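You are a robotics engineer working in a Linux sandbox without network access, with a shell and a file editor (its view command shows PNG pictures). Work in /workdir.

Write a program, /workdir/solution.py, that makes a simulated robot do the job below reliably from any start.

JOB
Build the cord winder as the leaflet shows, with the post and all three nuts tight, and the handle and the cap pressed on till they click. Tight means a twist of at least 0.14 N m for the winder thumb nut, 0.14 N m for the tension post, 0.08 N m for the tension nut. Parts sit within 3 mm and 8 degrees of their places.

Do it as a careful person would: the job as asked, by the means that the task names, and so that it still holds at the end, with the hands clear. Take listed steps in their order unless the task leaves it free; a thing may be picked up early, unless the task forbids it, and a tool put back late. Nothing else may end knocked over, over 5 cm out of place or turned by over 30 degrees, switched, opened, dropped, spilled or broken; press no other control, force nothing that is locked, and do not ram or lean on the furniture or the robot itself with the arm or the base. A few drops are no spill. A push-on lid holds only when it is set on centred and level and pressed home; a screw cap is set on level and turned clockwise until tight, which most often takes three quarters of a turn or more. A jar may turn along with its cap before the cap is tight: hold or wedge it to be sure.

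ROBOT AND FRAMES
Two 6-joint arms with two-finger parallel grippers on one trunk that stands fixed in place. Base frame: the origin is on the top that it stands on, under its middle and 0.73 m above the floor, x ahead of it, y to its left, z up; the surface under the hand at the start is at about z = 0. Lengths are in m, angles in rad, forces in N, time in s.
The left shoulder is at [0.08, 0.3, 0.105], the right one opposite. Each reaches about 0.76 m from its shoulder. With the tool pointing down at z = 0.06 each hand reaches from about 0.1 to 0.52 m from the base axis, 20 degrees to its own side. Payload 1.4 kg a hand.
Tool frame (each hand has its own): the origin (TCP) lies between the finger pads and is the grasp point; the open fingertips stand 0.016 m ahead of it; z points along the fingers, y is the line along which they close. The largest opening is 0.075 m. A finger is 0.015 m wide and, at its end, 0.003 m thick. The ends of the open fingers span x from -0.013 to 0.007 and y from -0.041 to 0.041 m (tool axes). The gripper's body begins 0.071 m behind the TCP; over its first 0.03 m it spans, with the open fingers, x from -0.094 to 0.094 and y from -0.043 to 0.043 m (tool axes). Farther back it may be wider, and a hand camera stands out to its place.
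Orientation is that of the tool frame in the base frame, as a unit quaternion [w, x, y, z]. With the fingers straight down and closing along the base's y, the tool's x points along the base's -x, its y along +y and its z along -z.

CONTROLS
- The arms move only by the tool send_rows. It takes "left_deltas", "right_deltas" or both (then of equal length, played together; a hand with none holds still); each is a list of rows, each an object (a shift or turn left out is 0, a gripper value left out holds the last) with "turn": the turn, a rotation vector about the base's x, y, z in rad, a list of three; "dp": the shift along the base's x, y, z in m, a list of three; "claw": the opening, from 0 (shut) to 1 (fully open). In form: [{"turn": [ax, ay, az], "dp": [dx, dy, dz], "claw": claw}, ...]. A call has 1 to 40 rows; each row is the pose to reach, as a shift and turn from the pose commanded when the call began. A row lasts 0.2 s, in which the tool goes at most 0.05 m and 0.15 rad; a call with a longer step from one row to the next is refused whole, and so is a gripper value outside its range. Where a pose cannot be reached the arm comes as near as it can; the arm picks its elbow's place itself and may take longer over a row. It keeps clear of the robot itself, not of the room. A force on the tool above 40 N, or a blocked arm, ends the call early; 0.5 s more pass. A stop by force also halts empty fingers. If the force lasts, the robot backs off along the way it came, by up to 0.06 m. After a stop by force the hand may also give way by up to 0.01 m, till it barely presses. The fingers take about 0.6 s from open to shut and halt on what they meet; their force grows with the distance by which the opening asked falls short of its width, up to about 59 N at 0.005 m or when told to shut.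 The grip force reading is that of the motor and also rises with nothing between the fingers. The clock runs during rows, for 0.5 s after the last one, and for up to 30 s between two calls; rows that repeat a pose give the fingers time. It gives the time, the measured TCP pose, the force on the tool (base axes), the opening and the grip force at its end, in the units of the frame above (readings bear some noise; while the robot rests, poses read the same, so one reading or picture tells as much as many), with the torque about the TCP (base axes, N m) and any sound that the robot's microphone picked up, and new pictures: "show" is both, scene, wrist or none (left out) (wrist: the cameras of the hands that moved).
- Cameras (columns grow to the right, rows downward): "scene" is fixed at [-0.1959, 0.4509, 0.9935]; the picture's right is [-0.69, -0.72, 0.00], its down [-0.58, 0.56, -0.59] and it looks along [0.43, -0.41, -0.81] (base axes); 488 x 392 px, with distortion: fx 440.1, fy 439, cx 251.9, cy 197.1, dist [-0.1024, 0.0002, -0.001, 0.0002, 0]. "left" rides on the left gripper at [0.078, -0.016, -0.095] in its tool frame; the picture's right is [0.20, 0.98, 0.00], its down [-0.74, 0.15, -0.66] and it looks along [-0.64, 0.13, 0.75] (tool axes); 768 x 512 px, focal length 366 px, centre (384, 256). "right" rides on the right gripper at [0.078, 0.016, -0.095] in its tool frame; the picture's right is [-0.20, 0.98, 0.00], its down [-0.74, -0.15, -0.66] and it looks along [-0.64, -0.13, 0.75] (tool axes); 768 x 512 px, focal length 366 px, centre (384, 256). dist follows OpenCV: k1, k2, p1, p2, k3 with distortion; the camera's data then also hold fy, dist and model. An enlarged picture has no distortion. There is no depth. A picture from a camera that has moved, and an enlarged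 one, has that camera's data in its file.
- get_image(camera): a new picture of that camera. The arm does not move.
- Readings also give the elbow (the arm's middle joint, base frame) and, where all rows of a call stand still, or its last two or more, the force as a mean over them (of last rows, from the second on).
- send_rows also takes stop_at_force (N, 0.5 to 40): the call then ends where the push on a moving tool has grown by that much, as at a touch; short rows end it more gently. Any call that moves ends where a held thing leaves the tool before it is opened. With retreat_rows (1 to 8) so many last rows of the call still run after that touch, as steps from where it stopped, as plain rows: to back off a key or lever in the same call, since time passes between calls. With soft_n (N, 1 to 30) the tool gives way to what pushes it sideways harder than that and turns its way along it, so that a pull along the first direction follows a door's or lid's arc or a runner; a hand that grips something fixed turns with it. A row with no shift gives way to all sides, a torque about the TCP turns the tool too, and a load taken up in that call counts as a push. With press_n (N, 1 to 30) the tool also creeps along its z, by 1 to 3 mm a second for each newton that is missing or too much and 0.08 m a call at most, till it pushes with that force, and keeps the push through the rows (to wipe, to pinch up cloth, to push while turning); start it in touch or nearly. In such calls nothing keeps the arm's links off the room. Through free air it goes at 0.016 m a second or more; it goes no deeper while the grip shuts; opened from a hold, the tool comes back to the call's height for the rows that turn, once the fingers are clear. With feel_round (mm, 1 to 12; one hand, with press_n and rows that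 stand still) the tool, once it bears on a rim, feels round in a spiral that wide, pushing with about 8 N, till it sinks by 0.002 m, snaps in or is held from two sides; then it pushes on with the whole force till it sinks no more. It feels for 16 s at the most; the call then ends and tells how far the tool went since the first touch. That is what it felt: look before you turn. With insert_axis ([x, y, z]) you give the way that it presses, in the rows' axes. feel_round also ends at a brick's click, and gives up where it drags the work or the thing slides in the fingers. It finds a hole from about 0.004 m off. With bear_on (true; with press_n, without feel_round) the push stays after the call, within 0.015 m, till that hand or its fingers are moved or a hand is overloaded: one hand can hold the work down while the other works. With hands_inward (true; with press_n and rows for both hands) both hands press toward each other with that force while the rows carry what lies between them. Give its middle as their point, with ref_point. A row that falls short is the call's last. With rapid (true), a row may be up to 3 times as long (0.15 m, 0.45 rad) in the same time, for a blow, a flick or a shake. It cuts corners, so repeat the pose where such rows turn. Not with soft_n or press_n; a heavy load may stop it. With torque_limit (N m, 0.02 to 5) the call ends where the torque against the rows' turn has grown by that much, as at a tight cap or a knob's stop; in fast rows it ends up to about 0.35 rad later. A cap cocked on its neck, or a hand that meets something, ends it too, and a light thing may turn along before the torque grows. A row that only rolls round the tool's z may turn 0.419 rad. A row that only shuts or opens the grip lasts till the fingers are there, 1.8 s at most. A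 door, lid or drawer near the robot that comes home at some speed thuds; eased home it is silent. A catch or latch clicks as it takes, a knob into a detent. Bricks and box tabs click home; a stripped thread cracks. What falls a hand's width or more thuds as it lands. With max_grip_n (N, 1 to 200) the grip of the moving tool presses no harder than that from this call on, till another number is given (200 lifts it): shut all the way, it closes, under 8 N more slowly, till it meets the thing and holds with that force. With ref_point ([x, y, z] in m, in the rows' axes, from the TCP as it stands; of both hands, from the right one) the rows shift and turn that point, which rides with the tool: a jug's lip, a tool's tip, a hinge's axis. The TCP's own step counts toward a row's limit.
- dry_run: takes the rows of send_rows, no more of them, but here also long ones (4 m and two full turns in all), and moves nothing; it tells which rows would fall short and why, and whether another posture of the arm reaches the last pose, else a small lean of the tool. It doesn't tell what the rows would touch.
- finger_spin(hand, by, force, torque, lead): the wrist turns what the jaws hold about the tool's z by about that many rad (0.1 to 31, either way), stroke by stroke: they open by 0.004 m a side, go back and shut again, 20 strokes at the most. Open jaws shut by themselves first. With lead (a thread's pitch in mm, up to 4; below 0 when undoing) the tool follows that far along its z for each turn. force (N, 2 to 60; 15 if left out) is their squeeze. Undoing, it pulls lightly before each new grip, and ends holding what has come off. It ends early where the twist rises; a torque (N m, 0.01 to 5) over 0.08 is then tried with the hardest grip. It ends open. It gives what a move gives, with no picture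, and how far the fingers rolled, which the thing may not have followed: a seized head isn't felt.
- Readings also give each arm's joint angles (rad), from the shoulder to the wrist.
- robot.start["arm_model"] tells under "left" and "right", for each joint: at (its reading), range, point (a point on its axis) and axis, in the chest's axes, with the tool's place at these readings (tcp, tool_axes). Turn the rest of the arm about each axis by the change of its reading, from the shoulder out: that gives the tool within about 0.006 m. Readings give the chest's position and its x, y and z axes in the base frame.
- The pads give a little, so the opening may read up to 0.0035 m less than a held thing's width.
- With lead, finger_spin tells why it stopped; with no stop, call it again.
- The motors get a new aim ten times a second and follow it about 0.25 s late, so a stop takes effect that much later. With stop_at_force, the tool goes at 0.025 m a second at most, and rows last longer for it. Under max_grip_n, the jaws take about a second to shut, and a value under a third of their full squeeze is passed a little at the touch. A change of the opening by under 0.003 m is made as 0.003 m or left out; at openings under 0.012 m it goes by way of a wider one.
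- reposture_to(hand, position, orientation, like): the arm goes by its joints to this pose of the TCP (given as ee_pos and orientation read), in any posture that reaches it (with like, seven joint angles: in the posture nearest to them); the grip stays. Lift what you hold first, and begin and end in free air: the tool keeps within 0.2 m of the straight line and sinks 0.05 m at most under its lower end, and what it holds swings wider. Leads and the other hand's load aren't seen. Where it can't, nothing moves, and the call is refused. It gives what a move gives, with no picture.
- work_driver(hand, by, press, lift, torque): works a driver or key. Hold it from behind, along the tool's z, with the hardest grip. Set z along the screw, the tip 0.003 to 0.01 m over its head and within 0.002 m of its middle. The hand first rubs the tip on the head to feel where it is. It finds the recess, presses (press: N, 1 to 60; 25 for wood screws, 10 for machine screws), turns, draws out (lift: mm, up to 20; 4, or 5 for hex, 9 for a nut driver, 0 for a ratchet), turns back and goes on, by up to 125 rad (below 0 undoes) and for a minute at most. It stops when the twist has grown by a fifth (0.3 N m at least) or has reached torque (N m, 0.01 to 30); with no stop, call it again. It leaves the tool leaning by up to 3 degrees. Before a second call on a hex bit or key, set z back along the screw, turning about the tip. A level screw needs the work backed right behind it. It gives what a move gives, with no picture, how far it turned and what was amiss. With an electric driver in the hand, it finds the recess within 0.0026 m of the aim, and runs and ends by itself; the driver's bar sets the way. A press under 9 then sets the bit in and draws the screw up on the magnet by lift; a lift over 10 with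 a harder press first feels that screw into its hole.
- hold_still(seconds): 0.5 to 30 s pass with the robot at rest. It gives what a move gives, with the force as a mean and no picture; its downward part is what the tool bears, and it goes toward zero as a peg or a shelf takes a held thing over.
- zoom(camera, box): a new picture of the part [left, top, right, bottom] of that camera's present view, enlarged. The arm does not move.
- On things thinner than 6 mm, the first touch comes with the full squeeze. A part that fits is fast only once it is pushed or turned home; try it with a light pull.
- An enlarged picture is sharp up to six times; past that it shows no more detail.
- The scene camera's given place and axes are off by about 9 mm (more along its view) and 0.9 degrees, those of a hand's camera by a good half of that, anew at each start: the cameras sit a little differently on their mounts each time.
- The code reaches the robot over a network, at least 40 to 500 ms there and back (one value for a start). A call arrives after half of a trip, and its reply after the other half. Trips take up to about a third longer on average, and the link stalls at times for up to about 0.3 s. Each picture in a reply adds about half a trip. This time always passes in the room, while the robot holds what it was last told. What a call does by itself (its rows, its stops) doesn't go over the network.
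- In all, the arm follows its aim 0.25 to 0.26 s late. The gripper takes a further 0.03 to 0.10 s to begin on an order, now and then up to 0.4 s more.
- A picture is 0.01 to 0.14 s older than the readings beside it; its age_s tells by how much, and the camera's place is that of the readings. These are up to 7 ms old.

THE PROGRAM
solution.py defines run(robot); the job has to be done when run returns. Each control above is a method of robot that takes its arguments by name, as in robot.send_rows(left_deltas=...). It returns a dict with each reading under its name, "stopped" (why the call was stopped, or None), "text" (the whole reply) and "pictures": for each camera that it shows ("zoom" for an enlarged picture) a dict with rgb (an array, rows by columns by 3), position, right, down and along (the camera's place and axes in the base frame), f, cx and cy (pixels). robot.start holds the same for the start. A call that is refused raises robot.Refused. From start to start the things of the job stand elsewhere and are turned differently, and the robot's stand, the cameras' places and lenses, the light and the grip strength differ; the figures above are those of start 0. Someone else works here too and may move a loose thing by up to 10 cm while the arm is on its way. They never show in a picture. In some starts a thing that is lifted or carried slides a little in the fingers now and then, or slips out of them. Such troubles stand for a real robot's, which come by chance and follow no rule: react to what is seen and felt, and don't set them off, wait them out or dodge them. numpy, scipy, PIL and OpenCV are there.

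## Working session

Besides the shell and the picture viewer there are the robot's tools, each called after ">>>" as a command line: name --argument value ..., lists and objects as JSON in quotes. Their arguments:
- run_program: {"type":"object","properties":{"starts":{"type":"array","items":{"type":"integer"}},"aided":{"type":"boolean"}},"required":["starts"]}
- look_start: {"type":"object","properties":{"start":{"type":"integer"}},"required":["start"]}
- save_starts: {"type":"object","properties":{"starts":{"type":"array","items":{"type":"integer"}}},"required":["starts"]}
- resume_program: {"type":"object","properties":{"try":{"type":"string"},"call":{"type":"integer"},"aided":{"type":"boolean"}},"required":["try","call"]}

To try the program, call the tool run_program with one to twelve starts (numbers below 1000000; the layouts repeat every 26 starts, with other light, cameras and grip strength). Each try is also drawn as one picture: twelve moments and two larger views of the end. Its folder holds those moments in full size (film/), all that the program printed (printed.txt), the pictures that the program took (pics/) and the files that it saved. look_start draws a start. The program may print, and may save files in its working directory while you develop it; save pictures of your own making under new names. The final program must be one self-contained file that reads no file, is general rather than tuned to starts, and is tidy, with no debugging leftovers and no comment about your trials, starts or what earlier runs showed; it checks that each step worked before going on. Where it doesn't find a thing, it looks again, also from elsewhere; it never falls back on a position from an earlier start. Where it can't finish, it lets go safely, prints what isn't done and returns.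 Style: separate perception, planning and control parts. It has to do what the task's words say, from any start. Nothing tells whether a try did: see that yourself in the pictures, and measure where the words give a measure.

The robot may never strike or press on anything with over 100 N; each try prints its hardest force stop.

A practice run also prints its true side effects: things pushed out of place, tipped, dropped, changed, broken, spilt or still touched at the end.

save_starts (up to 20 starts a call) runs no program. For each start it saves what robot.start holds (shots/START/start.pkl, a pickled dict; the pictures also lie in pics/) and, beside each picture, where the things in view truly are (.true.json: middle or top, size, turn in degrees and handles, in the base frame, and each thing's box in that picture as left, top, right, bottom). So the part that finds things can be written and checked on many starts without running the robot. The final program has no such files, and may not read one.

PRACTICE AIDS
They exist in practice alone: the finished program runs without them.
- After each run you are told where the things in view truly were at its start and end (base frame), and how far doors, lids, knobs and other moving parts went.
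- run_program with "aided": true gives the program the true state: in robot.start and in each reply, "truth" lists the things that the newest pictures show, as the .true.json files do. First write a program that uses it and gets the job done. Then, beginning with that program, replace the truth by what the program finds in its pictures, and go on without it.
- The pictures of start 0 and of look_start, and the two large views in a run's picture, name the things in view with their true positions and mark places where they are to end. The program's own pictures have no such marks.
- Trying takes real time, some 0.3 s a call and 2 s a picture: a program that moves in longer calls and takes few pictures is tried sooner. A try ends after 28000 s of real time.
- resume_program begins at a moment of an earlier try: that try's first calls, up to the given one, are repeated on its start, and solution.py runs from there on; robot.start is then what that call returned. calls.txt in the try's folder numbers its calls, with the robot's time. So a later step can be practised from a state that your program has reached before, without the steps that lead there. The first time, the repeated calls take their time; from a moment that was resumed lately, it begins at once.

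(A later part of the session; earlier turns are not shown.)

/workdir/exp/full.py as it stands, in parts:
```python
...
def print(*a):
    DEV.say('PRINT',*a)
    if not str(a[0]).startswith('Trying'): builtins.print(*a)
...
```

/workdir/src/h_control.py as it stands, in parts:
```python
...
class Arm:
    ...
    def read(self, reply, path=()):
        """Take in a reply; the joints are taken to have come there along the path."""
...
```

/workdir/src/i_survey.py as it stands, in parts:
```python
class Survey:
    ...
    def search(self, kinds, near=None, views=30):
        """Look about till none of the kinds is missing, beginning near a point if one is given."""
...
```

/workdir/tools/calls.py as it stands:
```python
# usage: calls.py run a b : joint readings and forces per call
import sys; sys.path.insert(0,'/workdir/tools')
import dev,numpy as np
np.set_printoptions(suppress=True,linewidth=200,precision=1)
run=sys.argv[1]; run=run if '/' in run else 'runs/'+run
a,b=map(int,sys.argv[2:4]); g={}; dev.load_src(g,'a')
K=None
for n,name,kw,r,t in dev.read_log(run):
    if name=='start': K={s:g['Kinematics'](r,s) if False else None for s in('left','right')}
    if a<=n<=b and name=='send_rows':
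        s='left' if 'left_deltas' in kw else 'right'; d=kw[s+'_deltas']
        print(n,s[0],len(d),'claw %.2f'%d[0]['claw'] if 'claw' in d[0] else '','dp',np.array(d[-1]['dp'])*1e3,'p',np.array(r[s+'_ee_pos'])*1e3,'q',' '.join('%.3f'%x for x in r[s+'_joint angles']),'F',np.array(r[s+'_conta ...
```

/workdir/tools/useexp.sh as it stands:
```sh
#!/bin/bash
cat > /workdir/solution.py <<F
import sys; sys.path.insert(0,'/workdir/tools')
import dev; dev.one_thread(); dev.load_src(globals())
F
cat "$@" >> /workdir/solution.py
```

```bash
cd /workdir && tools/useexp.sh exp/full.py && python -c "
exec(open('/workdir/solution.py').read()); print('ok', len(STEPS))" && cat src/h_control.py src/i_survey.py
```

```text
ok 16


# ======================================================================================
# Control: the arms
# ======================================================================================

class Trouble(Exception):
    """A step did not go as planned; the job looks again and tries anew."""


class OutOfSight(Trouble):
    """No camera can be brought near a place."""


class Arm:
    """Moves one arm by its joints, making up for their friction, and keeps what it last read."""

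    STIFFNESS = np.array([100.0, 120.0, 100.0, 10.0, 10.0, 10.0])
    ROW_SHIFT, ROW_TURN, ROWS = 0.048, 0.145, 40

    def __init__(self, robot, model):
        self.robot, self.model, self.side, self.kinematics = robot, model, model.side, model.kinematics
        self.q, self.lag, self.reply = self.kinematics.from_reply(robot.start), np.zeros(6), robot.start
        self.heard, self.squeezing = "", False
        self.lose_track()

    @staticmethod
    def drag(q):
        """By how much each joint trails its command; friction grows with the load on it."""
        reach = 0.264 * np.sin(q[1]) + 0.25 * np.cos(q[1] + q[2] - 0.24)
        return np.array([5, max(33 * reach - 1, 4), 9.3, 5 + 6 * abs(q[1:4].sum()), 5 + 6 * abs(q[4]), 6.3]) * 1e-3

    @property
    def gap(self):
        return self.reply[self.side + "_finger_gap"]

    @property
    def force(self):
        return np.array(self.reply[self.side + "_contact_force"])

    @property
    def hand(self):
        return self.model.hand(self.q, self.lag)

    def read(self, reply, path=()):
        """Take in a reply; the joints are taken to have come there along the path."""
        q = self.kinematics.from_reply(reply)
        trail = np.array([self.q, *path]) if len(path) else np.array([self.q, q])
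        steps = np.diff(trail, axis=0)
        share = np.abs(steps) + 1e-9
        for step in steps + (q - trail[-1]) * share / share.sum(0):
            self.lag = np.clip(self.lag - step / TrueArm.PLAY, -1, 1)
        self.q, self.reply = q, reply

    @property
    def twist(self):
        """The moment with which the hand turns what it holds clockwise, as seen from above."""
        return self.reply[self.side + "_moment"][2]

    def lose_track(self):
        """Take the readings for the command, which is no longer known exactly."""
        self.aim, self.sent, self.way, self.adrift = self.q, self.kinematics.forward(self.q), np.zeros(6), True

    def reposture(self, q):
        """Let the robot go to the joint angles by itself, which also makes its command known."""
        T = self.kinematics.forward(q)
        x, y, z, w = Rotation.from_matrix(T[:3, :3]).as_quat()
        try:
            self.read(self.robot.reposture_to(hand=self.side, position=T[:3, 3].round(4).tolist(), orientation=[w, x, y, z]))
        except self.robot.Refused as refusal:
            raise Trouble(f"a move of the {self.side} arm was refused: {refusal}") from None
        self.aim, self.sent, self.way, self.adrift = np.array(q), T, np.zeros(6), False

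    def command(self, aims, path=(), claw=None, **options):
        """Send joint commands as rows, splitting the steps that are too long and rounding them as the robot does."""
        rows, last = [], self.aim
        for aim in np.clip(aims, self.kinematics.lower + 0.004, self.kinematics.upper - 0.004):
            step = difference(self.kinematics.forward(aim), self.kinematics.forward(last))
            turn = max(np.linalg.norm(step[3:]), np.abs(aim - last).max())
            count = int(max(np.linalg.norm(step[:3]) / self.ROW_SHIFT, turn / self.ROW_TURN)) + 1
            rows, last = [*rows, *np.linspace(last, aim, count + 1)[1:]], aim
        while rows:
            steps = np.array([difference(T, self.sent) for T in self.kinematics.forward(np.array(rows[:self.ROWS]))])
            steps = np.c_[steps[:, :3].round(4), steps[:, 3:].round(3)]
            count = next((i for i, step in enumerate(steps) if np.linalg.norm(step[3:]) > 2.9), len(steps))
            deltas = [{"dp": step[:3].tolist(), "turn": step[3:].tolist()} for step in steps[:count]]
            if claw is not None:
                deltas[0]["claw"], self.squeezing = float(np.clip(claw / FULL_OPENING, 0, 1)), claw == 0
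            try:
                reply = self.robot.send_rows(**{self.side + "_deltas": deltas}, **options)
            except self.robot.Refused as refusal:
                self.adrift = True
                raise Trouble(f"a move of the {self.side} arm was refused: {refusal}") from None
            self.aim, self.sent, rows = rows[count - 1], nudged(self.sent, steps[count - 1]), rows[count:]
            self.heard += str(reply.get("heard", ""))
            if reply["stopped"] or "out of reach" in reply["text"]:
                self.read(reply)
                if not reply["stopped"] and not self.adrift:
                    self.kinematics.barred = np.vstack([self.kinematics.barred, self.q])
                self.lose_track()
                raise Trouble(f"the {self.side} arm was stopped: {reply['stopped'] or 'out of reach'}")
        self.read(reply, path)

    def follow(self, path, push=0.0, **options):
        """Run through readings, one for each row, each joint commanded ahead by its friction."""
        aims, last = [], self.q
        for q in path:
            moving = np.abs(q - last) > 4e-4
            self.way, last = np.where(moving, np.sign(q - last), self.way), np.where(moving, q, last)
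            aims.append(q + self.way * self.drag(q))
        self.command(np.array(aims) + push, path, **options)

    def move(self, waypoints, speed=1.0, **options):
        """Run the joints straight from one waypoint to the next, slowing down at each."""
        path, last = [], self.q
        for q in waypoints:
            poses = self.kinematics.forward(np.linspace(last, q, 9))
            steps = np.array([difference(b, a) for a, b in zip(poses, poses[1:])])
            rows = 8 * max(np.linalg.norm(steps[:, :3], axis=1).max() / 0.042, np.linalg.norm(steps[:, 3:], axis=1).max() / 0.13)
            path += [last + share * (q - last) for share in eased(rows / speed)]
            last = q
        self.follow(path, **options)

    def line(self, goal, pace, start=None):
        """Readings that take the true hand straight to a pose, by about pace metres a row."""
        start = self.model.hand(self.q) if start is None else start
        step = difference(goal, start)
        rows = max(np.linalg.norm(step[:3]) / pace, np.linalg.norm(step[3:]) / 0.12)
        path = self.model.solve(np.array([nudged(start, share * step) for share in eased(rows)]))
        if self.kinematics.margin(path).min() < 0:
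            raise Trouble(f"the {self.side} arm cannot reach that far")
        return path

    def glide(self, goal, pace=15 * MM, **options):
        self.follow(self.line(goal, pace), **options)

    def withdraw(self, lift, draw=0.0):
        """Rise straight, then draw back along the fingers."""
        top = backed_off(self.hand, lift)
        self.follow([*self.line(top, 10 * MM), *(self.line(backed_off(top, 0, draw), 15 * MM, top) if draw else ())])

    def rise(self, most):
        """Go straight up as far as the arm can, up to a height."""
        heights = np.linspace(most, 0, 7)[:-1]
        able = self.kinematics.margin(self.model.solve(np.array([backed_off(self.hand, height) for height in heights]))) > 0.02
        if able.any():
            self.withdraw(heights[able.argmax()])

    def touch_down(self, T, point, expected, most):
        """Sink slowly from the pose T till a point of the hand's frame is held up. Gives how far it got, or None."""
        for depth in np.arange(expected + 5 * MM, most + 5 * MM, 3 * MM):
            self.glide(shifted(T, -depth * EZ), 2.5 * MM)
            sunk = (apply(T, point) - apply(self.hand, point))[2]
            if sunk < depth - 3.8 * MM:
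                return sunk
        return None

    def settle(self, T, point):
        """Make up for what a point of the hand's frame has fallen short of the pose T. Gives what is left of that."""
        for _ in range(3):
            miss = apply(T, point) - apply(self.hand, point)
            if np.linalg.norm(miss[:2]) < 1.8 * MM and miss[2] > -1.2 * MM or miss[2] < -6 * MM:
                break
            self.glide(shifted(T, 0.3 * miss))
        return apply(T, point) - apply(self.hand, point)

    def wound(self, q, point, wrench):
        """By how much the joints' commands must lead for the hand to exert a force at a point, and a moment."""
        return self.model.sensitivity(q, self.lag, point)[:, :6].T @ wrench / self.STIFFNESS

    def exert(self, point, force=(0, 0, 0), moment=(0, 0, 0)):
        lead = self.wound(self.q, point, np.r_[force, moment])
        self.command([self.q + lead + np.clip(lead, -self.drag(self.q), self.drag(self.q))] * 2)

    def relax(self):
        self.way = np.zeros(6)
        self.command([self.q])

    def circle(self, hand, axis, start, end, force=0.0, **options):
        """Turn the hand's pose about a vertical axis from one angle to another, pressing down with a force."""
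        turns = start + (end - start) * eased(abs(end - start) / 0.135)
        path = self.model.solve(hinged(twist(EZ, axis), turns) @ hand)
        push = np.array([self.wound(q, axis, np.r_[0, 0, -force, 0, 0, 0]) for q in path])
        self.follow(path, push, **options)

    def trim(self, point, target, tolerance, tries=6):
        """Bring a point of the hand's frame over a target, moving only the wrist, whose steps are the finest."""
        for _ in range(tries):
            now = apply(self.hand, point)
            if np.linalg.norm((target - now)[:2]) < tolerance:
                break
            step = np.zeros(6)
            step[3:5] = np.linalg.solve(self.model.sensitivity(self.q, self.lag, now)[:2, 3:5], (target - now)[:2])
            step[np.abs(step) < 0.45 * tolerance / Body.LEVERS] = 0
            self.way = np.sign(step)
            self.command([self.q + step + self.way * (self.drag(self.q) + TrueArm.PLAY * (self.way * self.lag + 1))])

    def set_gap(self, gap):
        self.command([self.aim], claw=gap, max_grip_n=200)

    def grip(self, force):
        self.command([self.aim], claw=0.0, max_grip_n=force)

    def view(self):
        reply = self.robot.get_image(camera=self.side)
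        return View(self.model, self.q, self.lag, self.gap, Picture(reply["pictures"][self.side]))

    def enlarged(self, view, point, radius):
        """An enlarged picture of what lies within a radius of a point."""
        seen = apply(inv(view.camera), point)
        size = np.array([view.picture.width, view.picture.height])
        half = np.clip(view.picture.f * radius / max(seen[2], 0.03), 43, 255) * np.array([1.5, 1])
        middle = np.clip(view.picture.project(seen), half, size - half)
        reply = self.robot.zoom(camera=self.side, box=np.r_[middle - half, middle + half].astype(int).tolist())
        return Picture(reply["pictures"]["zoom"])


def eased(rows):
    """The shares of a way at the ends of about so many rows, beginning and ending slowly."""
    count = int(np.ceil(rows + 2.2)) if rows > 0.8 else 1 + int(rows > 0.3)
    paces = np.minimum(np.minimum(np.arange(1, count + 1) * 0.45, np.arange(count, 0, -1) ** 1.5 * 0.17), 1)
    return np.cumsum(paces) / paces.sum()


class Survey:
    """Keeps the things in the room in step with what the cameras show, and searches for missing parts."""

    POINTS = lattice(np.arange(-0.15, 0.85, 0.03), np.arange(-0.9, 0.8, 0.03), [5 * MM])

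    def __init__(self, rig, stand, views):
        self.rig, self.room, self.stand = rig, rig.room, stand
        self.bare = self.tabletop = np.zeros(SEARCH_GRID.shape, bool)
        self.mounted, self.riddles, self.last_known, self.just_gone = set(), [], {}, set()
        for view in views:
            self.chart(Scan(view))
        self.seek_board(views)

    def loose(self, kind=None):
        """The parts that are not on the plate's spindles, or those of one kind."""
        return [thing for thing in self.room.things if thing.kind and kind in (None, thing.kind) and thing not in self.mounted]

    def missing(self):
        known = [thing.kind for thing in self.room.things]
        return {kind for kind in KIT if known.count(kind) < KIT.count(kind)}

    def forget(self, part):
        self.last_known[part.kind] = part.middle
        self.just_gone.add(part.kind)
        self.mounted.discard(part)
        if part in self.room.things:
            self.room.things.remove(part)

    def seek_board(self, views):
        place = None if self.room.of_shape(BOARD) else find_board(views)
        if place is not None:
            self.room.put(BOARD, place)

    def chart(self, scan):
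        """Note where the table is bare, and from that how far it reaches and where the cones stand."""
        near = SEARCH_GRID.distance_to(scan.view.camera[:3, 3]) < 1.6 * scan.view.camera[2, 3]
        self.bare = self.bare | grown(scan.view.from_above(scan.table.astype(np.float32), SEARCH_GRID) > 0.9, -1) & near
        if grown(self.bare, -2).any():
            self.tabletop = tabletop_of(self.bare)
            self.room.put(CONE, *possible_cones(self.stand, grown(self.bare, 1), self.tabletop))

    def notice(self, arm, view):
        """Forget the parts that a view shows to be gone, and find those that are missing. Gives the scan."""
        scan = Scan(view)
        self.chart(scan)
        self.seek_board([view])
        for part in self.loose():
            if scan.lacks(part, self.rig.room_of(arm).without(part).things):
                DEV.say('  gone', part.kind.name, part.middle * 1e3)  #DEV
                self.forget(part)
        if self.missing():
            scan.compare(self.rig.room_of(arm).things, self.tabletop)
        blobs = blobs_of(scan.strange)
        while blobs and self.missing():
            blob = blobs.pop(0) & scan.strange
            part = self.identify(arm, scan, blob)
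            if part:
                self.room.things.append(part)
                scan.explain(part)
                blobs[:0] = blobs_of(grown(grown(blob & scan.strange, -2), 2))
        return scan

    def identify(self, arm, scan, blob):
        """The part that a patch of a view shows, or None; a patch that may be a missing part is kept as a riddle."""
        view, leads = scan.view, scan.leads(blob)
        wanted = {kind: point for kind, point in leads.items() if kind in self.missing() and self.may_hold_part(point[None])[0]}
        if not wanted:
            return None
        point = np.mean(list(leads.values()), axis=0)
        direction = unit(view.camera[:3, 3] - point)
        if scan.distance(point) < 0.5 and direction[2] > 0.45:
            radius = max(np.linalg.norm(at - point) + 1.3 * kind.mesh.size for kind, at in leads.items()) + 10 * MM
            picture = arm.enlarged(view, point, radius)
            whole = not (grown(blob, 3) & scan.hand).any() and view.picture.contains(view.pixels(point), 30)
            for guesses, choice in [(resting_guesses, leads), (leaning_guesses, wanted)][:1 + whole]:
                for part in likely_parts(view, picture, choice, self.room.things, guesses):
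                    DEV.found(scan, part, guesses, self.is_new(part))  #DEV
                    if scan.bears_out(part) and self.is_new(part):
                        return part
        DEV.say('  riddle', point * 1e3, [k.name.split()[-1] for k in wanted], int(blob.sum() / (scan.scale(point) * MM) ** 2))  #DEV
        self.riddles.append((point, set(wanted), direction))
        return None

    def is_new(self, part):
        """Whether a part is neither known already nor stuck in something else."""
        others = Room(thing for thing in self.room.things if thing.kind or thing.mesh in (POLE, SHOULDER))
        stuck = np.mean(others.gaps(apply(part.pose, part.kind.skin[:, :3]), 0.0, MM) < -1.5 * MM) > 0.3
        return not stuck and all(np.linalg.norm(other.middle - part.middle) > 0.9 * part.mesh.size for other in self.loose(part.kind))

    def may_hold_part(self, points):
        """Which of the points lie on the open table and within reach."""
        reach = np.min([np.linalg.norm(points - arm.kinematics.origin, axis=1) for arm in self.rig.arms.values()], 0)
        tall = Room(self.room.of_shape(SHOULDER, POLE, LEAFLET, BEHIND_LEAFLET))
        return (reach < 0.8) & (tall.gaps(points, 0.0, MM) > 0) & grown(self.tabletop, 20)[SEARCH_GRID.index(points)]

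    def outlooks(self, arm):
        """High postures over the table, and how well each of them shows each of the survey's points."""
        q = self.rig.postures[arm.side][:3000]
        hands = arm.model.hand(q)[:, :3, 3]
        q = q[self.tabletop[SEARCH_GRID.index(hands)] & (hands[:, 2] > 0.11)]
        shown = [np.clip(sharpness(self.rig.last_view[arm.side], batch, self.POINTS) * 4 - 2.7, 0, 1).astype(np.float16)
                 for batch in np.array_split(q, 30)]
        return q, np.vstack(shown)

    def interest(self, near):
        """How likely a missing part is at each of the survey's points."""
        cells = SEARCH_GRID.index(self.POINTS)
        likely = np.where(self.tabletop[cells], np.where(grown(self.bare, -1)[cells], 0.15, 1.0), 0.3)
        if near is not None:
            likely = 0.01 * likely + 2 * np.exp(-(np.linalg.norm((self.POINTS - near)[:, :2], axis=1) / 0.11) ** 2)
        return self.may_hold_part(self.POINTS) * likely

    def look_about(self, outlooks, interest):
        """Take the view that shows most of what is of interest, and lose interest in what it showed."""
        gains = {arm: shown.astype(np.float32) @ interest * (1.3 if arm is self.rig.working else 1) for arm, (_, shown) in outlooks.items()}
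        for arm in sorted(gains, key=lambda arm: -gains[arm].max(initial=0)):
            q, shown = outlooks[arm]
            route = first_reachable(self.rig.body(arm, Rig.NARROW), arm.q, q[np.argsort(-gains[arm])[:400]])
            if route:
                self.rig.use(arm)
                arm.move(route, claw=Rig.NARROW)
                scan = self.notice(arm, self.rig.look(arm))
                plain = scan.view.from_above(np.float32(~scan.hidden(self.rig.room_of(arm).things)), SEARCH_GRID)
                interest *= 1 - shown[np.abs(q - route[-1]).sum(1).argmin()] * (0.3 + 0.6 * plain[SEARCH_GRID.index(self.POINTS)])
                return

    def solve_riddle(self, kinds, visited):
        """Look closely at the patch that was most often taken for one of the kinds. Tells whether there was one."""
        def beside(point, riddles):
            return [riddle for riddle in riddles if np.linalg.norm((riddle[0] - point)[:2]) < 25 * MM]

        riddles = [riddle for riddle in self.riddles if riddle[1] & kinds and len(beside(riddle[0], visited)) < 2
                   and not any(part.kind in riddle[1] and np.linalg.norm(part.middle - riddle[0]) < part.mesh.size for part in self.loose())]
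        if not riddles:
            return False
        point = max(riddles, key=lambda riddle: min(len(beside(riddle[0], riddles)), 4) - 5 * len(beside(riddle[0], visited)))[0]
        self.riddles = [riddle for riddle in self.riddles if np.linalg.norm((riddle[0] - point)[:2]) >= 25 * MM]
        avoid = [direction for _, _, direction in beside(point, visited)]
        try:
            arm, view = self.rig.look_at(point, 45 * MM, avoid)
        except OutOfSight:
            return False
        visited.append((point, kinds, unit(view.camera[:3, 3] - point)))
        self.notice(arm, view)
        return True

    def search(self, kinds, near=None, views=30):
        """Look about till none of the kinds is missing, beginning near a point if one is given."""
        outlooks = {arm: self.outlooks(arm) for arm in self.rig.arms.values()}
        interest, visited = self.interest(near), []
        for count in range(views):
            wanted = set(kinds) & self.missing()
            if not wanted:
                break
            DEV.say(' search', count, [k.name.split()[-1] for k in wanted], 'interest %.1f' % interest.sum())  #DEV
            if count < (6 if near is None else 0) or count % 3 == 2 or not self.solve_riddle(wanted, visited):
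                self.look_about(outlooks, interest)

    def track_down(self):
        """Search near where they were for the parts that have lately gone."""
        while self.just_gone:
            kind = self.just_gone.pop()
            if kind in self.missing():
                self.search([kind], self.last_known[kind], 9)

    def inspect(self, part):
        """Look closely at a loose part to learn just how it lies. Tells whether it is there."""
        kind, poll, avoid = part.kind, Poll(part.kind), []
        for _ in range(4):
            lying = kind.blind and abs(part.pose[2, 2]) < 0.5
            try:
                arm, view = self.rig.look_at(part.middle, part.mesh.size, avoid, part.pose[:3, 2] if lying else None)
            except OutOfSight:
                break
            avoid.append(unit(view.camera[:3, 3] - part.middle))
            self.notice(arm, view)
            if part not in self.room.things:
                return False
            picture, others = arm.enlarged(view, part.middle, part.mesh.size + 16 * MM), self.room.without(part).things
            fits = search_part(view, picture, kind, part.middle, 16 * MM, others)
            if not fits or fits[0].support < 0.45 or at_rest(view, kind, view.camera @ fits[0].pose, others) is None:
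                fits += search_part(view, picture, kind, part.middle, 12 * MM, others, leaning_guesses)
            fits = sorted((fit for fit in fits if fit.visible > 0.5), key=lambda fit: -fit.evidence)
            unsure = fits and kind.blind and abs(bore_contrast(picture, kind, fits[0].pose)[1]) < 0.3
            poll.add(view, fits, 0.1 if unsure else 1.0)
            DEV.inspected(view, part, fits, poll)  #DEV
            if poll.votes:
                part.pose, lead = poll.result()
                if lead > 0.12:
                    return True
        if sum(weight for _, weight in poll.votes) < 0.15:
            self.forget(part)
        return part in self.room.things
```

>>> run_program --starts '[3,8]' --aided true

```text
start 3: the program ran to its end; ended at 3968 s after 1748 calls; force stops 0; side effects: none; picture: runs/016_start3/film.png
truly, at the start (base frame, m): crank wheel middle [0.103, 0.128, 0.031], turned 107.0 degrees; idler gear middle [0.173, -0.13, 0.01], turned 106.0 degrees; reel pinion middle [0.295, -0.032, 0.035], turned 18.0 degrees; drive flange middle [0.293, -0.38, 0.006], turned 142.0 degrees; reel core middle [0.504, -0.306, 0.022], turned 123.0 degrees; top flange middle [0.412, -0.577, 0.006], turned 71.0 degrees; tension disc middle [0.494, -0.418, 0.02], turned -45.0 degrees; tension disc middle [0.54, -0.464, 0.023], turned -45.0 degrees; cord guide middle [0.666, -0.426, 0.041], turned -45.0 degrees; winder thumb nut middle [0.168, -0.294, 0.007], turned -103.0 degrees; crank handle middle [0.16, -0.224, 0.009], turned -92.0 degrees; winder thumb nut middle [0.305, -0.3, 0.007], turned -148.0 degrees; tension post middle [0.454, -0.434, 0.021], turned -2.0 degrees; tension nut middle [0.635, -0.274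, 0.007], turned 155.0 degrees; cord winder leaflet middle [0.528, -0.032, 0.133], turned -45.0 degrees; winder parts board middle [0.56, -0.426, 0.013], turned -45.0 degrees
truly, at the end (base frame, m): crank wheel middle [0.278, -0.166, 0.047], turned -42.0 degrees; idler gear middle [0.329, -0.216, 0.026], turned -128.0 degrees; reel pinion middle [0.358, -0.245, 0.051], turned -16.0 degrees; drive flange middle [0.357, -0.245, 0.036], turned 164.0 degrees; reel core middle [0.357, -0.245, 0.058], turned 128.0 degrees; top flange middle [0.358, -0.244, 0.08], turned 118.0 degrees; tension disc middle [0.401, -0.289, 0.049], turned -29.0 degrees; tension disc middle [0.402, -0.289, 0.054], turned -27.0 degrees; tension spring middle [0.402, -0.288, 0.059], turned -96.0 degrees; cord guide middle [0.433, -0.32, 0.031], turned 135.0 degrees; winder thumb nut middle [0.286, -0.173, 0.062], turned 167.0 degrees; idler cap middle [0.329, -0.216, 0.042], turned 99.0 degrees; crank handle middle [0.249, -0.14, 0.072], turned 162.0 degrees; winder thumb nut middle [0.358, -0.245, 0.094], turned 57.0 degrees; tension post middle [0.402, -0.288, 0.041], turned -106.0 degrees; tension nut middle [0.402, -0.288, 0.079], turned -178.0 degrees
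Not done: tension nut
cpu 522 mem 252

start 8: the program ran to its end; ended at 2062 s after 1084 calls; force stops 0; side effects: none; picture: runs/016_start8/film.png
truly, at the start (base frame, m): crank wheel middle [0.196, 0.145, 0.031], turned -91.0 degrees; idler gear middle [0.443, 0.298, 0.01], turned 120.0 degrees; reel pinion middle [0.442, 0.171, 0.035], turned -73.0 degrees; drive flange middle [0.238, -0.147, 0.017], turned 169.0 degrees; reel core middle [0.367, 0.213, 0.036], turned 112.0 degrees; top flange middle [0.448, 0.093, 0.006], turned 120.0 degrees; cord guide middle [0.415, -0.26, 0.041], turned -99.0 degrees; winder thumb nut middle [0.154, -0.161, 0.007], turned 40.0 degrees; idler cap middle [0.152, 0.236, 0.006], turned -44.0 degrees; crank handle middle [0.358, 0.427, 0.009], turned -55.0 degrees; winder thumb nut middle [0.387, -0.312, 0.01], turned 165.0 degrees; tension post middle [0.434, -0.306, 0.009], turned -107.0 degrees; tension nut middle [0.112, 0.118, 0.007], turned -38.0 degrees; winder parts board middle [0.353, -0.174, 0.013], turned -99.0 degrees; cord cone middle [0.64, -0.295, 0.083], turned -90.0 degrees; cord winder leaflet middle [0.61, 0.132, 0.133], turned -88.0 degrees
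truly, at the end (base frame, m): crank wheel middle [0.329, 0.235, 0.047], turned -87.0 degrees; idler gear middle [0.33, 0.164, 0.026], turned 168.0 degrees; drive flange middle [0.329, 0.124, 0.036], turned -146.0 degrees; reel core middle [0.33, 0.124, 0.058], turned 86.0 degrees; top flange middle [0.33, 0.125, 0.08], turned 139.0 degrees; tension disc middle [0.33, 0.062, 0.049], turned -107.0 degrees; tension disc middle [0.33, 0.062, 0.054], turned -5.0 degrees; tension spring middle [0.33, 0.061, 0.059], turned 33.0 degrees; cord guide middle [0.33, 0.018, 0.031], turned -90.0 degrees; winder thumb nut middle [0.33, 0.225, 0.062], turned -122.0 degrees; crank handle middle [0.327, 0.275, 0.072], turned -121.0 degrees; winder thumb nut middle [0.33, 0.124, 0.094], turned 69.0 degrees; tension post middle [0.33, 0.062, 0.041], turned -131.0 degrees; tension nut middle [0.33, 0.062, 0.073], turned 65.0 degrees; winder parts board middle [0.352, -0.175, 0.013], turned -99.0 degrees; cord winder leaflet middle [0.61, 0.132, 0.133], turned -88.0 degrees
The cord winder is built.
cpu 243 mem 223
```

```bash
cd /workdir && grep -v "riddle\| search \|stroke\|twist \|board sup\|colour" runs/016_start3/log.txt | grep -n "STEP\|PRINT\|CRASH" | cut -c1-200
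```

```text
19:  91 STEP reel pinion t 271 cpu 83
30: 118 STEP idler gear t 313 cpu 89
44: 158 STEP crank wheel t 370 cpu 93
56: 196 STEP crank handle t 426 cpu 98
74: 240 STEP idler cap t 483 cpu 103
87: 270 STEP thumb nut on the crank wheel t 534 cpu 107
100: 380 STEP drive flange t 770 cpu 114
118: 437 STEP reel core t 851 cpu 124
129: 467 STEP top flange t 893 cpu 127
141: 502 STEP thumb nut on the reel t 938 cpu 130
152: 604 STEP tension post t 1164 cpu 135
166: 711 STEP lower tension disc t 1366 cpu 140
177: 741 STEP upper tension disc t 1405 cpu 143
188: 767 STEP tension spring t 1442 cpu 146
194: 778 PRINT Trying again, as the right arm cannot reach that far
207: 825 STEP cord guide t 1528 cpu 154
223: 867 STEP tension nut t 1623 cpu 181
227: 873 PRINT Trying again, as the tension nut is not where it was
251: 951 PRINT Trying again, as the right arm was stopped: stopped in row 4 (right hand): the held thing left the tool; the commanded pose is now the measured one
261:1062 PRINT Trying again, as the tension nut cannot be found
266:1138 PRINT Trying again, as the tension nut cannot be found
269:1234 PRINT Trying again, as the tension nut cannot be found
271:1307 PRINT Trying again, as the tension nut cannot be found
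274:1380 PRINT Trying again, as the tension nut cannot be found
275:1452 PRINT Trying again, as the tension nut cannot be found
277:1525 PRINT Trying again, as the tension nut cannot be found
279:1598 PRINT Trying again, as the tension nut cannot be found
280:1670 PRINT Trying again, as the tension nut cannot be found
283:1744 PRINT Trying again, as the tension nut cannot be found
284:1748 PRINT Not done: tension nut
```

```bash
cd /workdir && grep "STEP\|PRINT\|CRASH" runs/016_start8/log.txt | cut -c1-200; awk '/STEP tension nut/{f=1} f' runs/016_start3/log.txt | grep -v "riddle\| search \|board sup\|colour" | cut -c1-170 | head -90
```

```text
 106 STEP reel pinion t 318 cpu 126
 157 STEP idler gear t 394 cpu 134
 190 STEP crank wheel t 439 cpu 137
 196 PRINT Trying again, as the crank wheel is not where it was
 260 STEP crank handle t 558 cpu 171
 308 STEP idler cap t 630 cpu 176
 350 STEP thumb nut on the crank wheel t 687 cpu 182
 461 STEP drive flange t 936 cpu 188
 503 STEP reel core t 1000 cpu 196
 537 STEP top flange t 1046 cpu 200
 573 STEP thumb nut on the reel t 1092 cpu 203
 686 STEP tension post t 1334 cpu 208
 821 STEP lower tension disc t 1592 cpu 221
 851 STEP upper tension disc t 1637 cpu 225
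 878 STEP tension spring t 1677 cpu 229
 911 STEP cord guide t 1722 cpu 234
 939 STEP tension nut t 1760 cpu 237
1084 PRINT The cord winder is built.
 867 STEP tension nut t 1623 cpu 181
 870  inspect tension nut right [ 640.1 -271.2    8.1] 0/z-0/0.71/1.00 179/z4/0.48/0.49 78/z-2/0.48/0.33 41/z6/0.47/0.32 80/z-0/0.43/0.27 lead 0.34
 870  plan 5.5 ('right', 32) 
 873   refit sup 0.02 [14.2  7.5  9.8] doubt 1.9 err 3.5
 873 PRINT Trying again, as the tension nut is not where it was
 878   gone tension nut [ 639.6 -272.2    6.4]
 879   reject idler cap [ 703.6 -318.5   12.7] tilt 179 sup 0.66 vis 0.83 [0.39 1.   0.06] rest
 879   found tension nut [ 710.9 -322.9    6.2] tilt 0 sup 0.58 vis 0.82 [0.78 1.   0.12] rest
 882  inspect tension nut right [ 710.9 -322.9    6.2] 0/z-0/0.75/1.00 179/z4/0.48/0.48 38/z10/0.50/0.34 74/z-0/0.49/0.32 38/z10/0.49/0.32 lead 0.38
 882  plan inf None 
 882  shove tension nut right [-73.6  42.5   0. ] 47.0
 885   refit sup 0.65 [-0.96 -0.83  0.93] doubt 2.1 err 2.9
 889   touch below 1.6 0.04 [-3.  -0.5  2.9]
 895   gone tension nut [ 634.6 -278.1    8.3]
 896   found tension nut [ 696.3 -297.5    6.7] tilt 0 sup 0.66 vis 1.00 [0.8 1.  0. ] rest
 899  inspect tension nut right [ 696.3 -297.5    6.7] 1/z-0/0.80/1.00 179/z4/0.48/0.43 41/z8/0.50/0.33 77/z-1/0.50/0.31 41/z8/0.47/0.26 lead 0.44
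 899  plan 6.4 ('right', 41) 
 902   refit sup 0.61 [-3.2  0.1  2.4] doubt 2.0 err 3.2
 905   touch below 2.9 1.3 [ 3.2 -0.3  2.4]
 908   closed gap 18.8 of 19.6 [-0.7 -0.4  2.2] [ 1.2 -0.5  0.7]
 912   load sup 0.72 [-0.27  0.09  0.19 -0.57 -0.58  0.23]
 912   hover lean 40 gap 18.8 [-0.    0.26 -0.02  0.02 -0.03  0.07] true z 92 (est 92.5) tilt 1 yaw -171
 916   gate 10.0 try 0 droop 1.9 [-0.2  0.1 14.5] [-1.4 -1.   7.5] [-0.4 -0.6  5.2] true z 79 (est 79.9) tilt 0 yaw -174
 921   gate 10.0 try 1 droop 3.4 [-0.  -0.4 14.6] [-1.  -0.7  7.7] [-0.3 -0.6  3.4] true z 79 (est 80.2) tilt 0 yaw -176
 928   gate 10.0 try 2 droop 6.0 [-1.9 -0.8  7.7] [-1.5 -0.3  7.7] [ 0.5 -0.9  3.4] true z 79 (est 80.2) tilt 0 yaw -177
 935   gate 10.0 try 3 droop 6.0 [-0.3 -1.7  8. ] [-0.3 -1.2  7.6] [-0.1 -2.9  4.8] true z 79 (est 80.1) tilt 0 yaw -178
 942   gate 10.0 try 4 droop 6.0 [-2.1 -0.2  8. ] [-2.1  0.3  7.6] [ 0.2 -1.5  3.7] true z 79 (est 80.1) tilt 0 yaw -178
 949   gate 10.0 try 5 droop 6.0 [-1.1 -2.7  8.2] [-1.3 -1.7  7.7] [-0.5 -1.5  3.6] true z 79 (est 80.2) tilt 0 yaw -179
 951 PRINT Trying again, as the right arm was stopped: stopped in row 4 (right hand): the held thing left the tool; the commanded pose is now the measured one
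 968   reject idler cap [ 381.8 -391.6    8.9] tilt 90 sup 0.39 vis 1.00 [0.12 0.76 0.  ] rest
 974   reject tension nut [ 425.2 -334.2   23.7] tilt 90 sup 0.44 vis 1.00 [0.53 0.31 0.11] rest
 978   reject tension nut [ 466.7 -235.3   17.3] tilt 91 sup 0.39 vis 0.91 [0.86 0.39 0.17] rest
 981   reject tension nut [ 402.8 -228.4   24.9] tilt 115 sup 0.41 vis 1.00 [0.01 0.81 0.18] lean
 989   found tension nut [ 391.  -411.3   10.5] tilt 90 sup 0.39 vis 1.00 [0.5  0.72 0.  ] rest
 991   gone tension nut [ 391.  -411.3   10.5]
1050   reject tension nut [ 422.1 -326.9   27.4] tilt 90 sup 0.47 vis 1.00 [0.08 0.15 0.05] rest
1060   reject tension nut [ 425.4 -329.5   28.8] tilt 90 sup 0.40 vis 0.92 [0.03 0.02 0.04] rest
1060   reject tension nut [ 415.4 -314.5   22.7] tilt 77 sup 0.40 vis 0.73 [0.72 0.16 0.  ] lean
1062 PRINT Trying again, as the tension nut cannot be found
1071   found tension post [ 396.4 -326.2   26.3] tilt 91 sup 0.36 vis 1.00 [0.87 0.8  0.29] rest
1072   reject idler cap [ 428.7 -330.7   28.2] tilt 93 sup 0.38 vis 0.73 [0.15 0.29 0.  ] rest
1080   reject tension nut [ 430.3 -409.     9.7] tilt 90 sup 0.39 vis 1.00 [0.   0.11 0.18] rest
1094   reject crank handle [ 433.8 -419.3    9.4] tilt 90 sup 0.40 vis 0.91 [0.05 0.69 0.05] rest
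1138 PRINT Trying again, as the tension nut cannot be found
1162   found tension nut [ 436.7 -396.     9.6] tilt 90 sup 0.41 vis 0.96 [0.82 0.58 0.14] rest
1164   gone tension nut [ 436.7 -396.     9.6]
1234 PRINT Trying again, as the tension nut cannot be found
1249   reject crank handle [ 430.  -409.2   16.1] tilt 89 sup 0.45 vis 0.94 [0.07 0.71 0.02] rest
1307 PRINT Trying again, as the tension nut cannot be found
1322   reject crank handle [ 431.6 -411.7   15.9] tilt 89 sup 0.47 vis 0.94 [0.07 0.71 0.02] rest
1322   reject tension nut [ 421.6 -399.9   12.8] tilt 135 sup 0.37 vis 0.76 [0.77 0.35 0.18] lean
1380 PRINT Trying again, as the tension nut cannot be found
1452 PRINT Trying again, as the tension nut cannot be found
1467   reject crank handle [ 430.9 -410.    15.8] tilt 89 sup 0.45 vis 0.94 [0.08 0.71 0.02] rest
1525 PRINT Trying again, as the tension nut cannot be found
1540   reject crank handle [ 431.9 -409.9   16.4] tilt 89 sup 0.48 vis 0.94 [0.07 0.7  0.02] rest
1598 PRINT Trying again, as the tension nut cannot be found
1670 PRINT Trying again, as the tension nut cannot be found
1685   found idler cap [ 420.8 -424.3    9. ] tilt 90 sup 0.40 vis 1.00 [0.59 0.89 0.12] rest
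1688   gone idler cap [ 420.8 -424.3    9. ]
1744 PRINT Trying again, as the tension nut cannot be found
1748 PRINT Not done: tension nut
```

```bash
cd /workdir && ls -la --time-style=full-iso runs/016_start3 runs/016_start8 | cut -c30- | head -30; cat > tools/gates.py <<'E'
import sys,re,glob,collections
import numpy as np
D=collections.defaultdict(list)
for r in sys.argv[1:]:
  for f in sorted(glob.glob('/workdir/runs/%s*/log.txt'%r)):
    step=None
    for l in open(f):
        m=re.search(r'STEP (.*) t \d+',l)
        if m: step=m.group(1)
        m=re.search(r'gate ([\d.]+) try (\d+) droop \S+ \[(.*?)\] \[(.*?)\] \[(.*?)\] ?(?:true z (\d+) \(est ([\d.]+))?',l)
        if m:
            g=float(m.group(1)); z=float(m.group(4).split()[2])
            D[(step,g)].append('%s%.1f%s'%('' if m.group(2)=='0' else '#%s:'%m.group(2),z-g,'(%+.0f)'%(float(m.group(7))-float(m.group(6))) if m.group(6) else ''))
for k,v in D.items(): print(k[0][:18],k[1],' '.join(v))
E
python tools/gates.py 014 015 016 | grep -i "nut\|post\|cap\|handle" | cut -c1-400
```

```text
4096 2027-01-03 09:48:35.439552201 +0000 .
4096 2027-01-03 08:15:05.563804134 +0000 ..
9564 1970-01-01 00:00:00.000000000 +0000 calls.txt
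4096 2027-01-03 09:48:35.099552216 +0000 film
8907 1970-01-01 00:00:00.000000000 +0000 film.png
8417 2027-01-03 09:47:11.291555980 +0000 log.pkl
1554 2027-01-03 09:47:11.295555980 +0000 log.txt
6864 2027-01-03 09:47:02.658128883 +0000 pics
  38 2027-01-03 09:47:11.299555980 +0000 printed.txt
4360 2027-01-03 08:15:05.568995501 +0000 solution.py



4096 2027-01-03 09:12:46.919648689 +0000 .
4096 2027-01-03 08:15:05.563804134 +0000 ..
3770 1970-01-01 00:00:00.000000000 +0000 calls.txt
4096 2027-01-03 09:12:46.723648697 +0000 film
5611 1970-01-01 00:00:00.000000000 +0000 film.png
9881 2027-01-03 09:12:03.039650659 +0000 log.pkl
7997 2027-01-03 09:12:03.039650659 +0000 log.txt
0480 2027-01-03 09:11:58.414669696 +0000 pics
  42 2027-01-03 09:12:03.043650659 +0000 printed.txt
4360 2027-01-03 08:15:04.600331360 +0000 solution.py
crank handle 24.0 -6.4(-0) -4.3(-2) -6.1(+3) -5.6(-0) -8.4(+2) -7.3(+4) -0.6(+1) #1:-8.7(+1) -5.5(+4) -8.1(-0) -5.8(+2)
idler cap 5.6 -3.9(+1) -3.7(+1) -3.6(+0) 0.8(-1) #1:-4.2(+0) -4.2(+1) -4.8(+0) -4.2(+1) -5.0(+1)
thumb nut on the c 9.0 -3.6(-0) -2.9(-0) -4.0(-1) -3.5(-1) -4.7(-2) -3.8(-1) -3.7(-0) -5.1(-2)
thumb nut on the r 9.4 -3.7(-0) -3.4(-0) -3.4(-0) -3.7(+0) -4.2(+1) 0.1(-1) #1:-0.2(-1) #2:-0.1(-1) #3:-0.2(-1) #4:-0.2(-1) #5:-0.4(-2) -0.4(-1) #1:-0.5(-1) #2:-0.3(-1) #3:-5.5(-1) -4.9(-1) -5.1(-1)
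tension post 8.1 -0.8(-0) #1:-1.5(-0) #2:-0.7(-0) #3:-0.5(-0) #4:-4.3(+0) -3.8(+0) -3.5(+2) 0.3(+1) #1:-3.3(+2) 0.7(+2) #1:0.1(+1) #2:0.3(+1) #3:-3.9(+1) -3.7(+1) -3.8(+1) -1.0(+0) #1:-4.1(+0)
tension nut 10.0 0.0(-0) #1:-0.1(-0) #2:-1.1(-0) #3:-0.2(-0) #4:-0.1(-0) #5:0.0(-0) -0.7(-0) #1:-3.0(+1) -3.1(+0) -2.5(+1) #1:-2.3(+1) #2:-2.3(+1) #3:-2.4(+1) #4:-2.4(+1) #5:-2.3(+1) -2.6(+0) #1:-2.3(+1) #2:-2.1(+1) #3:-2.1(+1) #4:-2.4(+0) #5:1.1(+0) -3.1(+0)
```

```bash
cd /workdir && python tools/gates.py 014 015 016 | grep -iv "nut\|post\|cap\|handle" | sed 's/([+-][0-9])//g' | cut -c1-330; free -m; du -sh runs; df -h /workdir | tail -1
```

```text
reel pinion 80.4 -7.0 -6.4 -7.4 -7.2 -7.3 -9.6 -7.3 -10.1 -6.7 -8.3 -8.4
reel pinion 71.5 -7.1 -9.2 -7.1 -7.8 -7.1 -7.3 -8.8 -8.1 -1.1 #1:-5.3 -7.0 -5.9
idler gear 26.4 -6.0 -6.6 -4.9 -7.5 -5.1 -8.0 -6.9 -6.7 -6.1 -6.7 -6.2
idler gear 19.5 -6.5 -6.0 -7.2 -5.5 -6.5 -6.9 -6.5 -4.3 -4.9 -5.4 -7.1
idler gear 9.4 -0.6 #1:-0.6 #2:-1.2 #3:-0.3 #4:-0.4 #5:-0.6 #6:-0.8 #7:-3.1 -5.8 -0.8 #1:-0.7 #2:-1.4 #3:-0.3 #4:-2.0 #5:-2.4 #6:-3.1 -1.2 #1:-4.9 -6.1 -7.4 -0.3 #1:-5.3 -6.5 -6.4 -2.0 #1:-1.9 #2:-3.4 -7.8
crank wheel 48.0 -10.7 -6.3 -8.5 -7.8 -7.7 -8.4 -7.1 1.0 #1:1.0 #2:-6.1 -7.0 -8.2 -6.4
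crank wheel 39.5 -6.6 -6.6 -1.5 #1:-6.6 -6.3 -9.5 -6.7 -2.3 #1:-7.0 -1.7 #1:-1.3 #2:-1.5 #3:-1.7 #4:-1.6 #5:-1.7 -9.6 -6.1 -1.2 #1:-8.7
crank wheel 9.4 -9.5 -0.8 #1:-7.1 -9.0 -7.8 -6.1 -0.8 #1:-1.0 #2:-0.8 #3:-4.3 -6.5 -1.3 #1:-2.3 #2:-1.7 #3:-6.2 -6.1 -8.1
drive flange 66.9 -7.6 -7.4 -7.6 -7.6 -6.9 -8.2 -6.2 -6.1
drive flange 56.5 -7.6 -8.7 -7.4 -7.7 -9.2 1.6 #1:1.1 #2:1.4 #3:1.3 #4:1.5 #5:1.1 -8.0 -7.3
drive flange 5.5 0.1 #1:-1.3 #2:0.3 #3:0.4 #4:0.3 #5:0.2 #6:0.2 #7:0.0 #8:0.2 #9:-0.1 -0.1 #1:0.2 #2:0.2 #3:0.0 #4:-0.1 0.1 #1:0.3 #2:0.3 #3:0.4 #4:0.2 -1.4 #1:-1.0 #2:-6.0 1.5 #1:1.0 #2:0.9 #3:1.1 #4:1.1 #5:1.2 #6:0.8 #7:1.0 #8:0.7 #9:1.2 0.5 #1:0.4 #2:0.3 #3:0.3 #4:0.1 #5:-0.1 #6:0.2 #7:-0.3 #8:0.4 #9:0.3 -1.6 #1:-1.5 #2:-1.8 
reel core 61.1 -7.0 -7.0 -7.2 -5.8 -6.2 -16.2 -7.1 -7.0
reel core 5.6 -4.9 -4.5 -4.6 -4.8 0.8 #1:0.2 #2:0.4 #3:0.2 #4:0.2 #5:0.3 4.5 #1:3.6 #2:0.6 #3:0.1 #4:0.0 #5:-0.5 -5.4 -1.8 #1:-3.3 -4.8 -4.8
top flange 23.4 -6.3 -5.3 -5.0 -7.4 -5.7 -12.2 -3.5 -6.0
top flange 13.0 -7.5 -5.3 -6.5 -8.2 -0.5 #1:-0.5 #2:-0.6 #3:-0.6 #4:-0.5 #5:-0.3 -12.0 -4.5 -6.3
top flange 5.7 -5.3 -4.6 -5.2 -4.6 -5.4 -4.3 -4.9
lower tension disc 25.6 -1.7 -0.8 #1:-1.0 #2:-1.4 #3:-1.4 #4:-5.0 -6.6 -1.0 #1:-7.6 0.8 #1:0.6 #2:0.9 #3:0.3 #4:0.3 #5:0.4 -0.5 #1:-0.5 #2:-0.5 #3:-0.5 #4:-0.6 #5:-1.1 0.3 #1:0.3 #2:0.0 #3:-0.2 #4:-0.3 #5:-0.6 -0.6 #1:-0.4 #2:-0.6 #3:-0.3 #4:-0.6 #5:-0.6 1.7 #1:0.9 #2:0.9 #3:0.1 #4:-6.4 -7.5 -6.4 -7.5
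upper tension disc 24.6 0.4 #1:0.1 #2:-7.5 -4.3 -4.9 -0.7 #1:-0.7 #2:-0.8 #3:-0.8 #4:-0.4 #5:-0.7 0.3 #1:0.5 #2:0.6 #3:0.3 #4:0.8 #5:-3.1 -6.5 -6.8 -5.8
tension spring 23.6 -6.4 -0.7 #1:-9.2 -5.0 -8.6 -5.4
cord guide 12.0 -3.6 -1.6 #1:-1.3 #2:-1.2 #3:-1.4 #4:-0.9 #5:-1.2 -1.3 #1:-1.0 #2:-1.1 #3:-0.8 #4:-0.6 #5:-0.5 -1.0 #1:-0.9 #2:-0.9 #3:-0.9 #4:-0.9 #5:-1.0 -1.6 #1:-1.4 #2:-1.4 #3:-0.4 #4:-1.3 #5:-1.0 -6.1 -4.7 -3.6
               total        used        free      shared  buff/cache   available
Mem:            3984         338        3599          13         280        3646
Swap:              0           0           0
1.7G	runs
/dev/vda        252G  3.2G   78G   4% /
```

```bash
cd /workdir && sed -n '/STEP tension spring/,/STEP tension nut/p' runs/016_start3/log.txt | grep -v "riddle\| search \|board sup\|colour" | cut -c1-170; python tools/calls.py 016_start3 776 782 | cut -c1-250
```

```text
 767 STEP tension spring t 1442 cpu 146
 770  inspect tension spring right [ 571.  -293.8   19. ] 0/z12/0.63/1.00 90/z12/0.45/0.45 lead 0.28
 770  plan 3.1 ('right', 16) 
 773   refit sup 0.67 [ 0.94 -0.42 -0.76] doubt 1.7 err 7.5
 776   touch below 4.0 2.7 [ 4.1 -0.5  4. ]
 778   closed gap 8.4 of 9.4 [ 0.8 -1.3  2.3] [-3.2  0.5 -0.2]
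 778 PRINT Trying again, as the right arm cannot reach that far
 782   load sup 0.29 [-0.09  0.02 -0.23  0.05  0.17  0.17]
 793  inspect tension spring right [ 338.4 -399.9    7. ] 0/z-0/0.62/1.00 98/z2/0.61/0.88 lead 0.06
 796  inspect tension spring right [ 339.8 -399.9    7. ] 0/z0/0.63/1.00 lead 0.41
 796  plan 2.8 ('right', 8) 
 799   refit sup 0.61 [ 0.3   0.69 -0.43] doubt 1.3 err 7.4
 803   touch below 4.0 3.3 [-1.4 -0.2  7. ]
 807   closed gap 8.4 of 9.4 [ 1.3 -0.3  0.2] [ 2.1 -1.1  0.5]
 811   load sup 0.27 [ 0.23 -0.15 -0.21  0.07 -0.32  0.17]
 811   hover lean 8 gap 8.4 [ 0.16  0.38 -0.05 -0.05 -0.06 -0.01] true z 90 (est 91.4) tilt 1 yaw -97
 817   gate 23.6 try 0 droop -1.0 [-0.2  0.  22.8] [-0.9 -0.2 15. ] [1.1 0.1 0.9] true z 73 (est 74.3) tilt 1 yaw -97
 819   load sup 0.29 [ 0.05  0.08 -0.18 -0.   -0.59  0.22]
 825  check sup 0.42 vis 0.79 [ 0.03 -0.03  0.65  0.21 -0.24 -0.23]
 825 STEP cord guide t 1528 cpu 154
 828  inspect cord guide right [ 671.5 -423.5   40.9] 0/z12/0.94/1.00 0/z12/0.94/1.00 0/z12/0.95/1.00 lead 0.67
 828  plan 22.4 ('right', 52) layover
 831   refit sup 0.92 [ 0.32 -0.89  0.87] doubt 2.1 err 2.3
 833   touch below 30.1 None [ 0.  -0.7  1.1]
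 834   closed gap 17.1 of 18.1 [ 0.2 -1.6  2.2] [-0.2 -0.2 -0.1]
 838   load sup 0.78 [-0.3 -0.5 -0.9  0.2  1.3  0.1]
 847  inspect cord guide right [ 343.3 -420.6   28.7] 1/z-1/0.88/1.00 1/z-1/0.87/0.99 91/z-1/0.41/0.12 91/z-1/0.40/0.10 89/z0/0.39/0.10 lead 0.59
 847  plan 2.6 ('right', 8) 
 850   refit sup 0.87 [-0.5 -1.6 -1.4] doubt 1.3 err 2.6
 853   touch below 25.9 None [-0.3  0.9  1.2]
 854   closed gap 7.8 of 8.0 [ 1.6 -0.5  0.9] [-0.1  0.7  0.1]
 858   load sup 0.77 [-0.18 -0.41  0.24  0.37 -0.61  0.19]
 858   hover lean 7 gap 7.8 [ 0.37 -0.39 -0.67  0.11 -0.11 -0.03] true z 56 (est 54.6) tilt 1 yaw 135
 861   gate 12.0 try 0 droop 0.5 [-0.1  0.  14.9] [0.3 0.5 7.3] [0.7 0.1 1. ] true z 38 (est 37.2) tilt 1 yaw 135
 867  check sup 0.89 vis 0.77 [ 0.5 -0.5 -0.7 -0.2 -0.4 -3.1]
 867 STEP tension nut t 1623 cpu 181
776 r 5  dp [-0. -0. -9.] p [ 564.9 -299.8   29.2] q -0.010 1.004 0.000 0.700 1.300 1.314 -1.037 F [ 4.1 -0.5  4. ] gap 22.0  
777 r 1  dp [-2.2  5.2  0.1] p [ 563.5 -298.2   30.5] q -0.007 1.007 0.000 0.686 1.318 1.312 -1.040 F [-4.2  1.3 -1.4] gap 22.0  
778 r 1 claw 0.00 dp [-0.  0.  0.] p [ 564.5 -297.7   29.2] q -0.007 1.011 0.000 0.682 1.316 1.309 -1.044 F [-3.2  0.5 -0.2] gap 8.4  
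779 r 5  dp [-0.7 -0.2 17. ] p [ 563.9 -296.5   49.4] q -0.005 1.040 0.000 0.546 1.422 1.311 -1.038 F [-4.  -0.7 -0.1] gap 8.4  
780 r 22  dp [-231.3 -105.4    1.7] p [ 333.6 -400.8   50.6] q -0.363 0.068 0.000 2.037 0.867 1.358 -0.840 F [0.1 0.1 1. ] gap 8.4  
```

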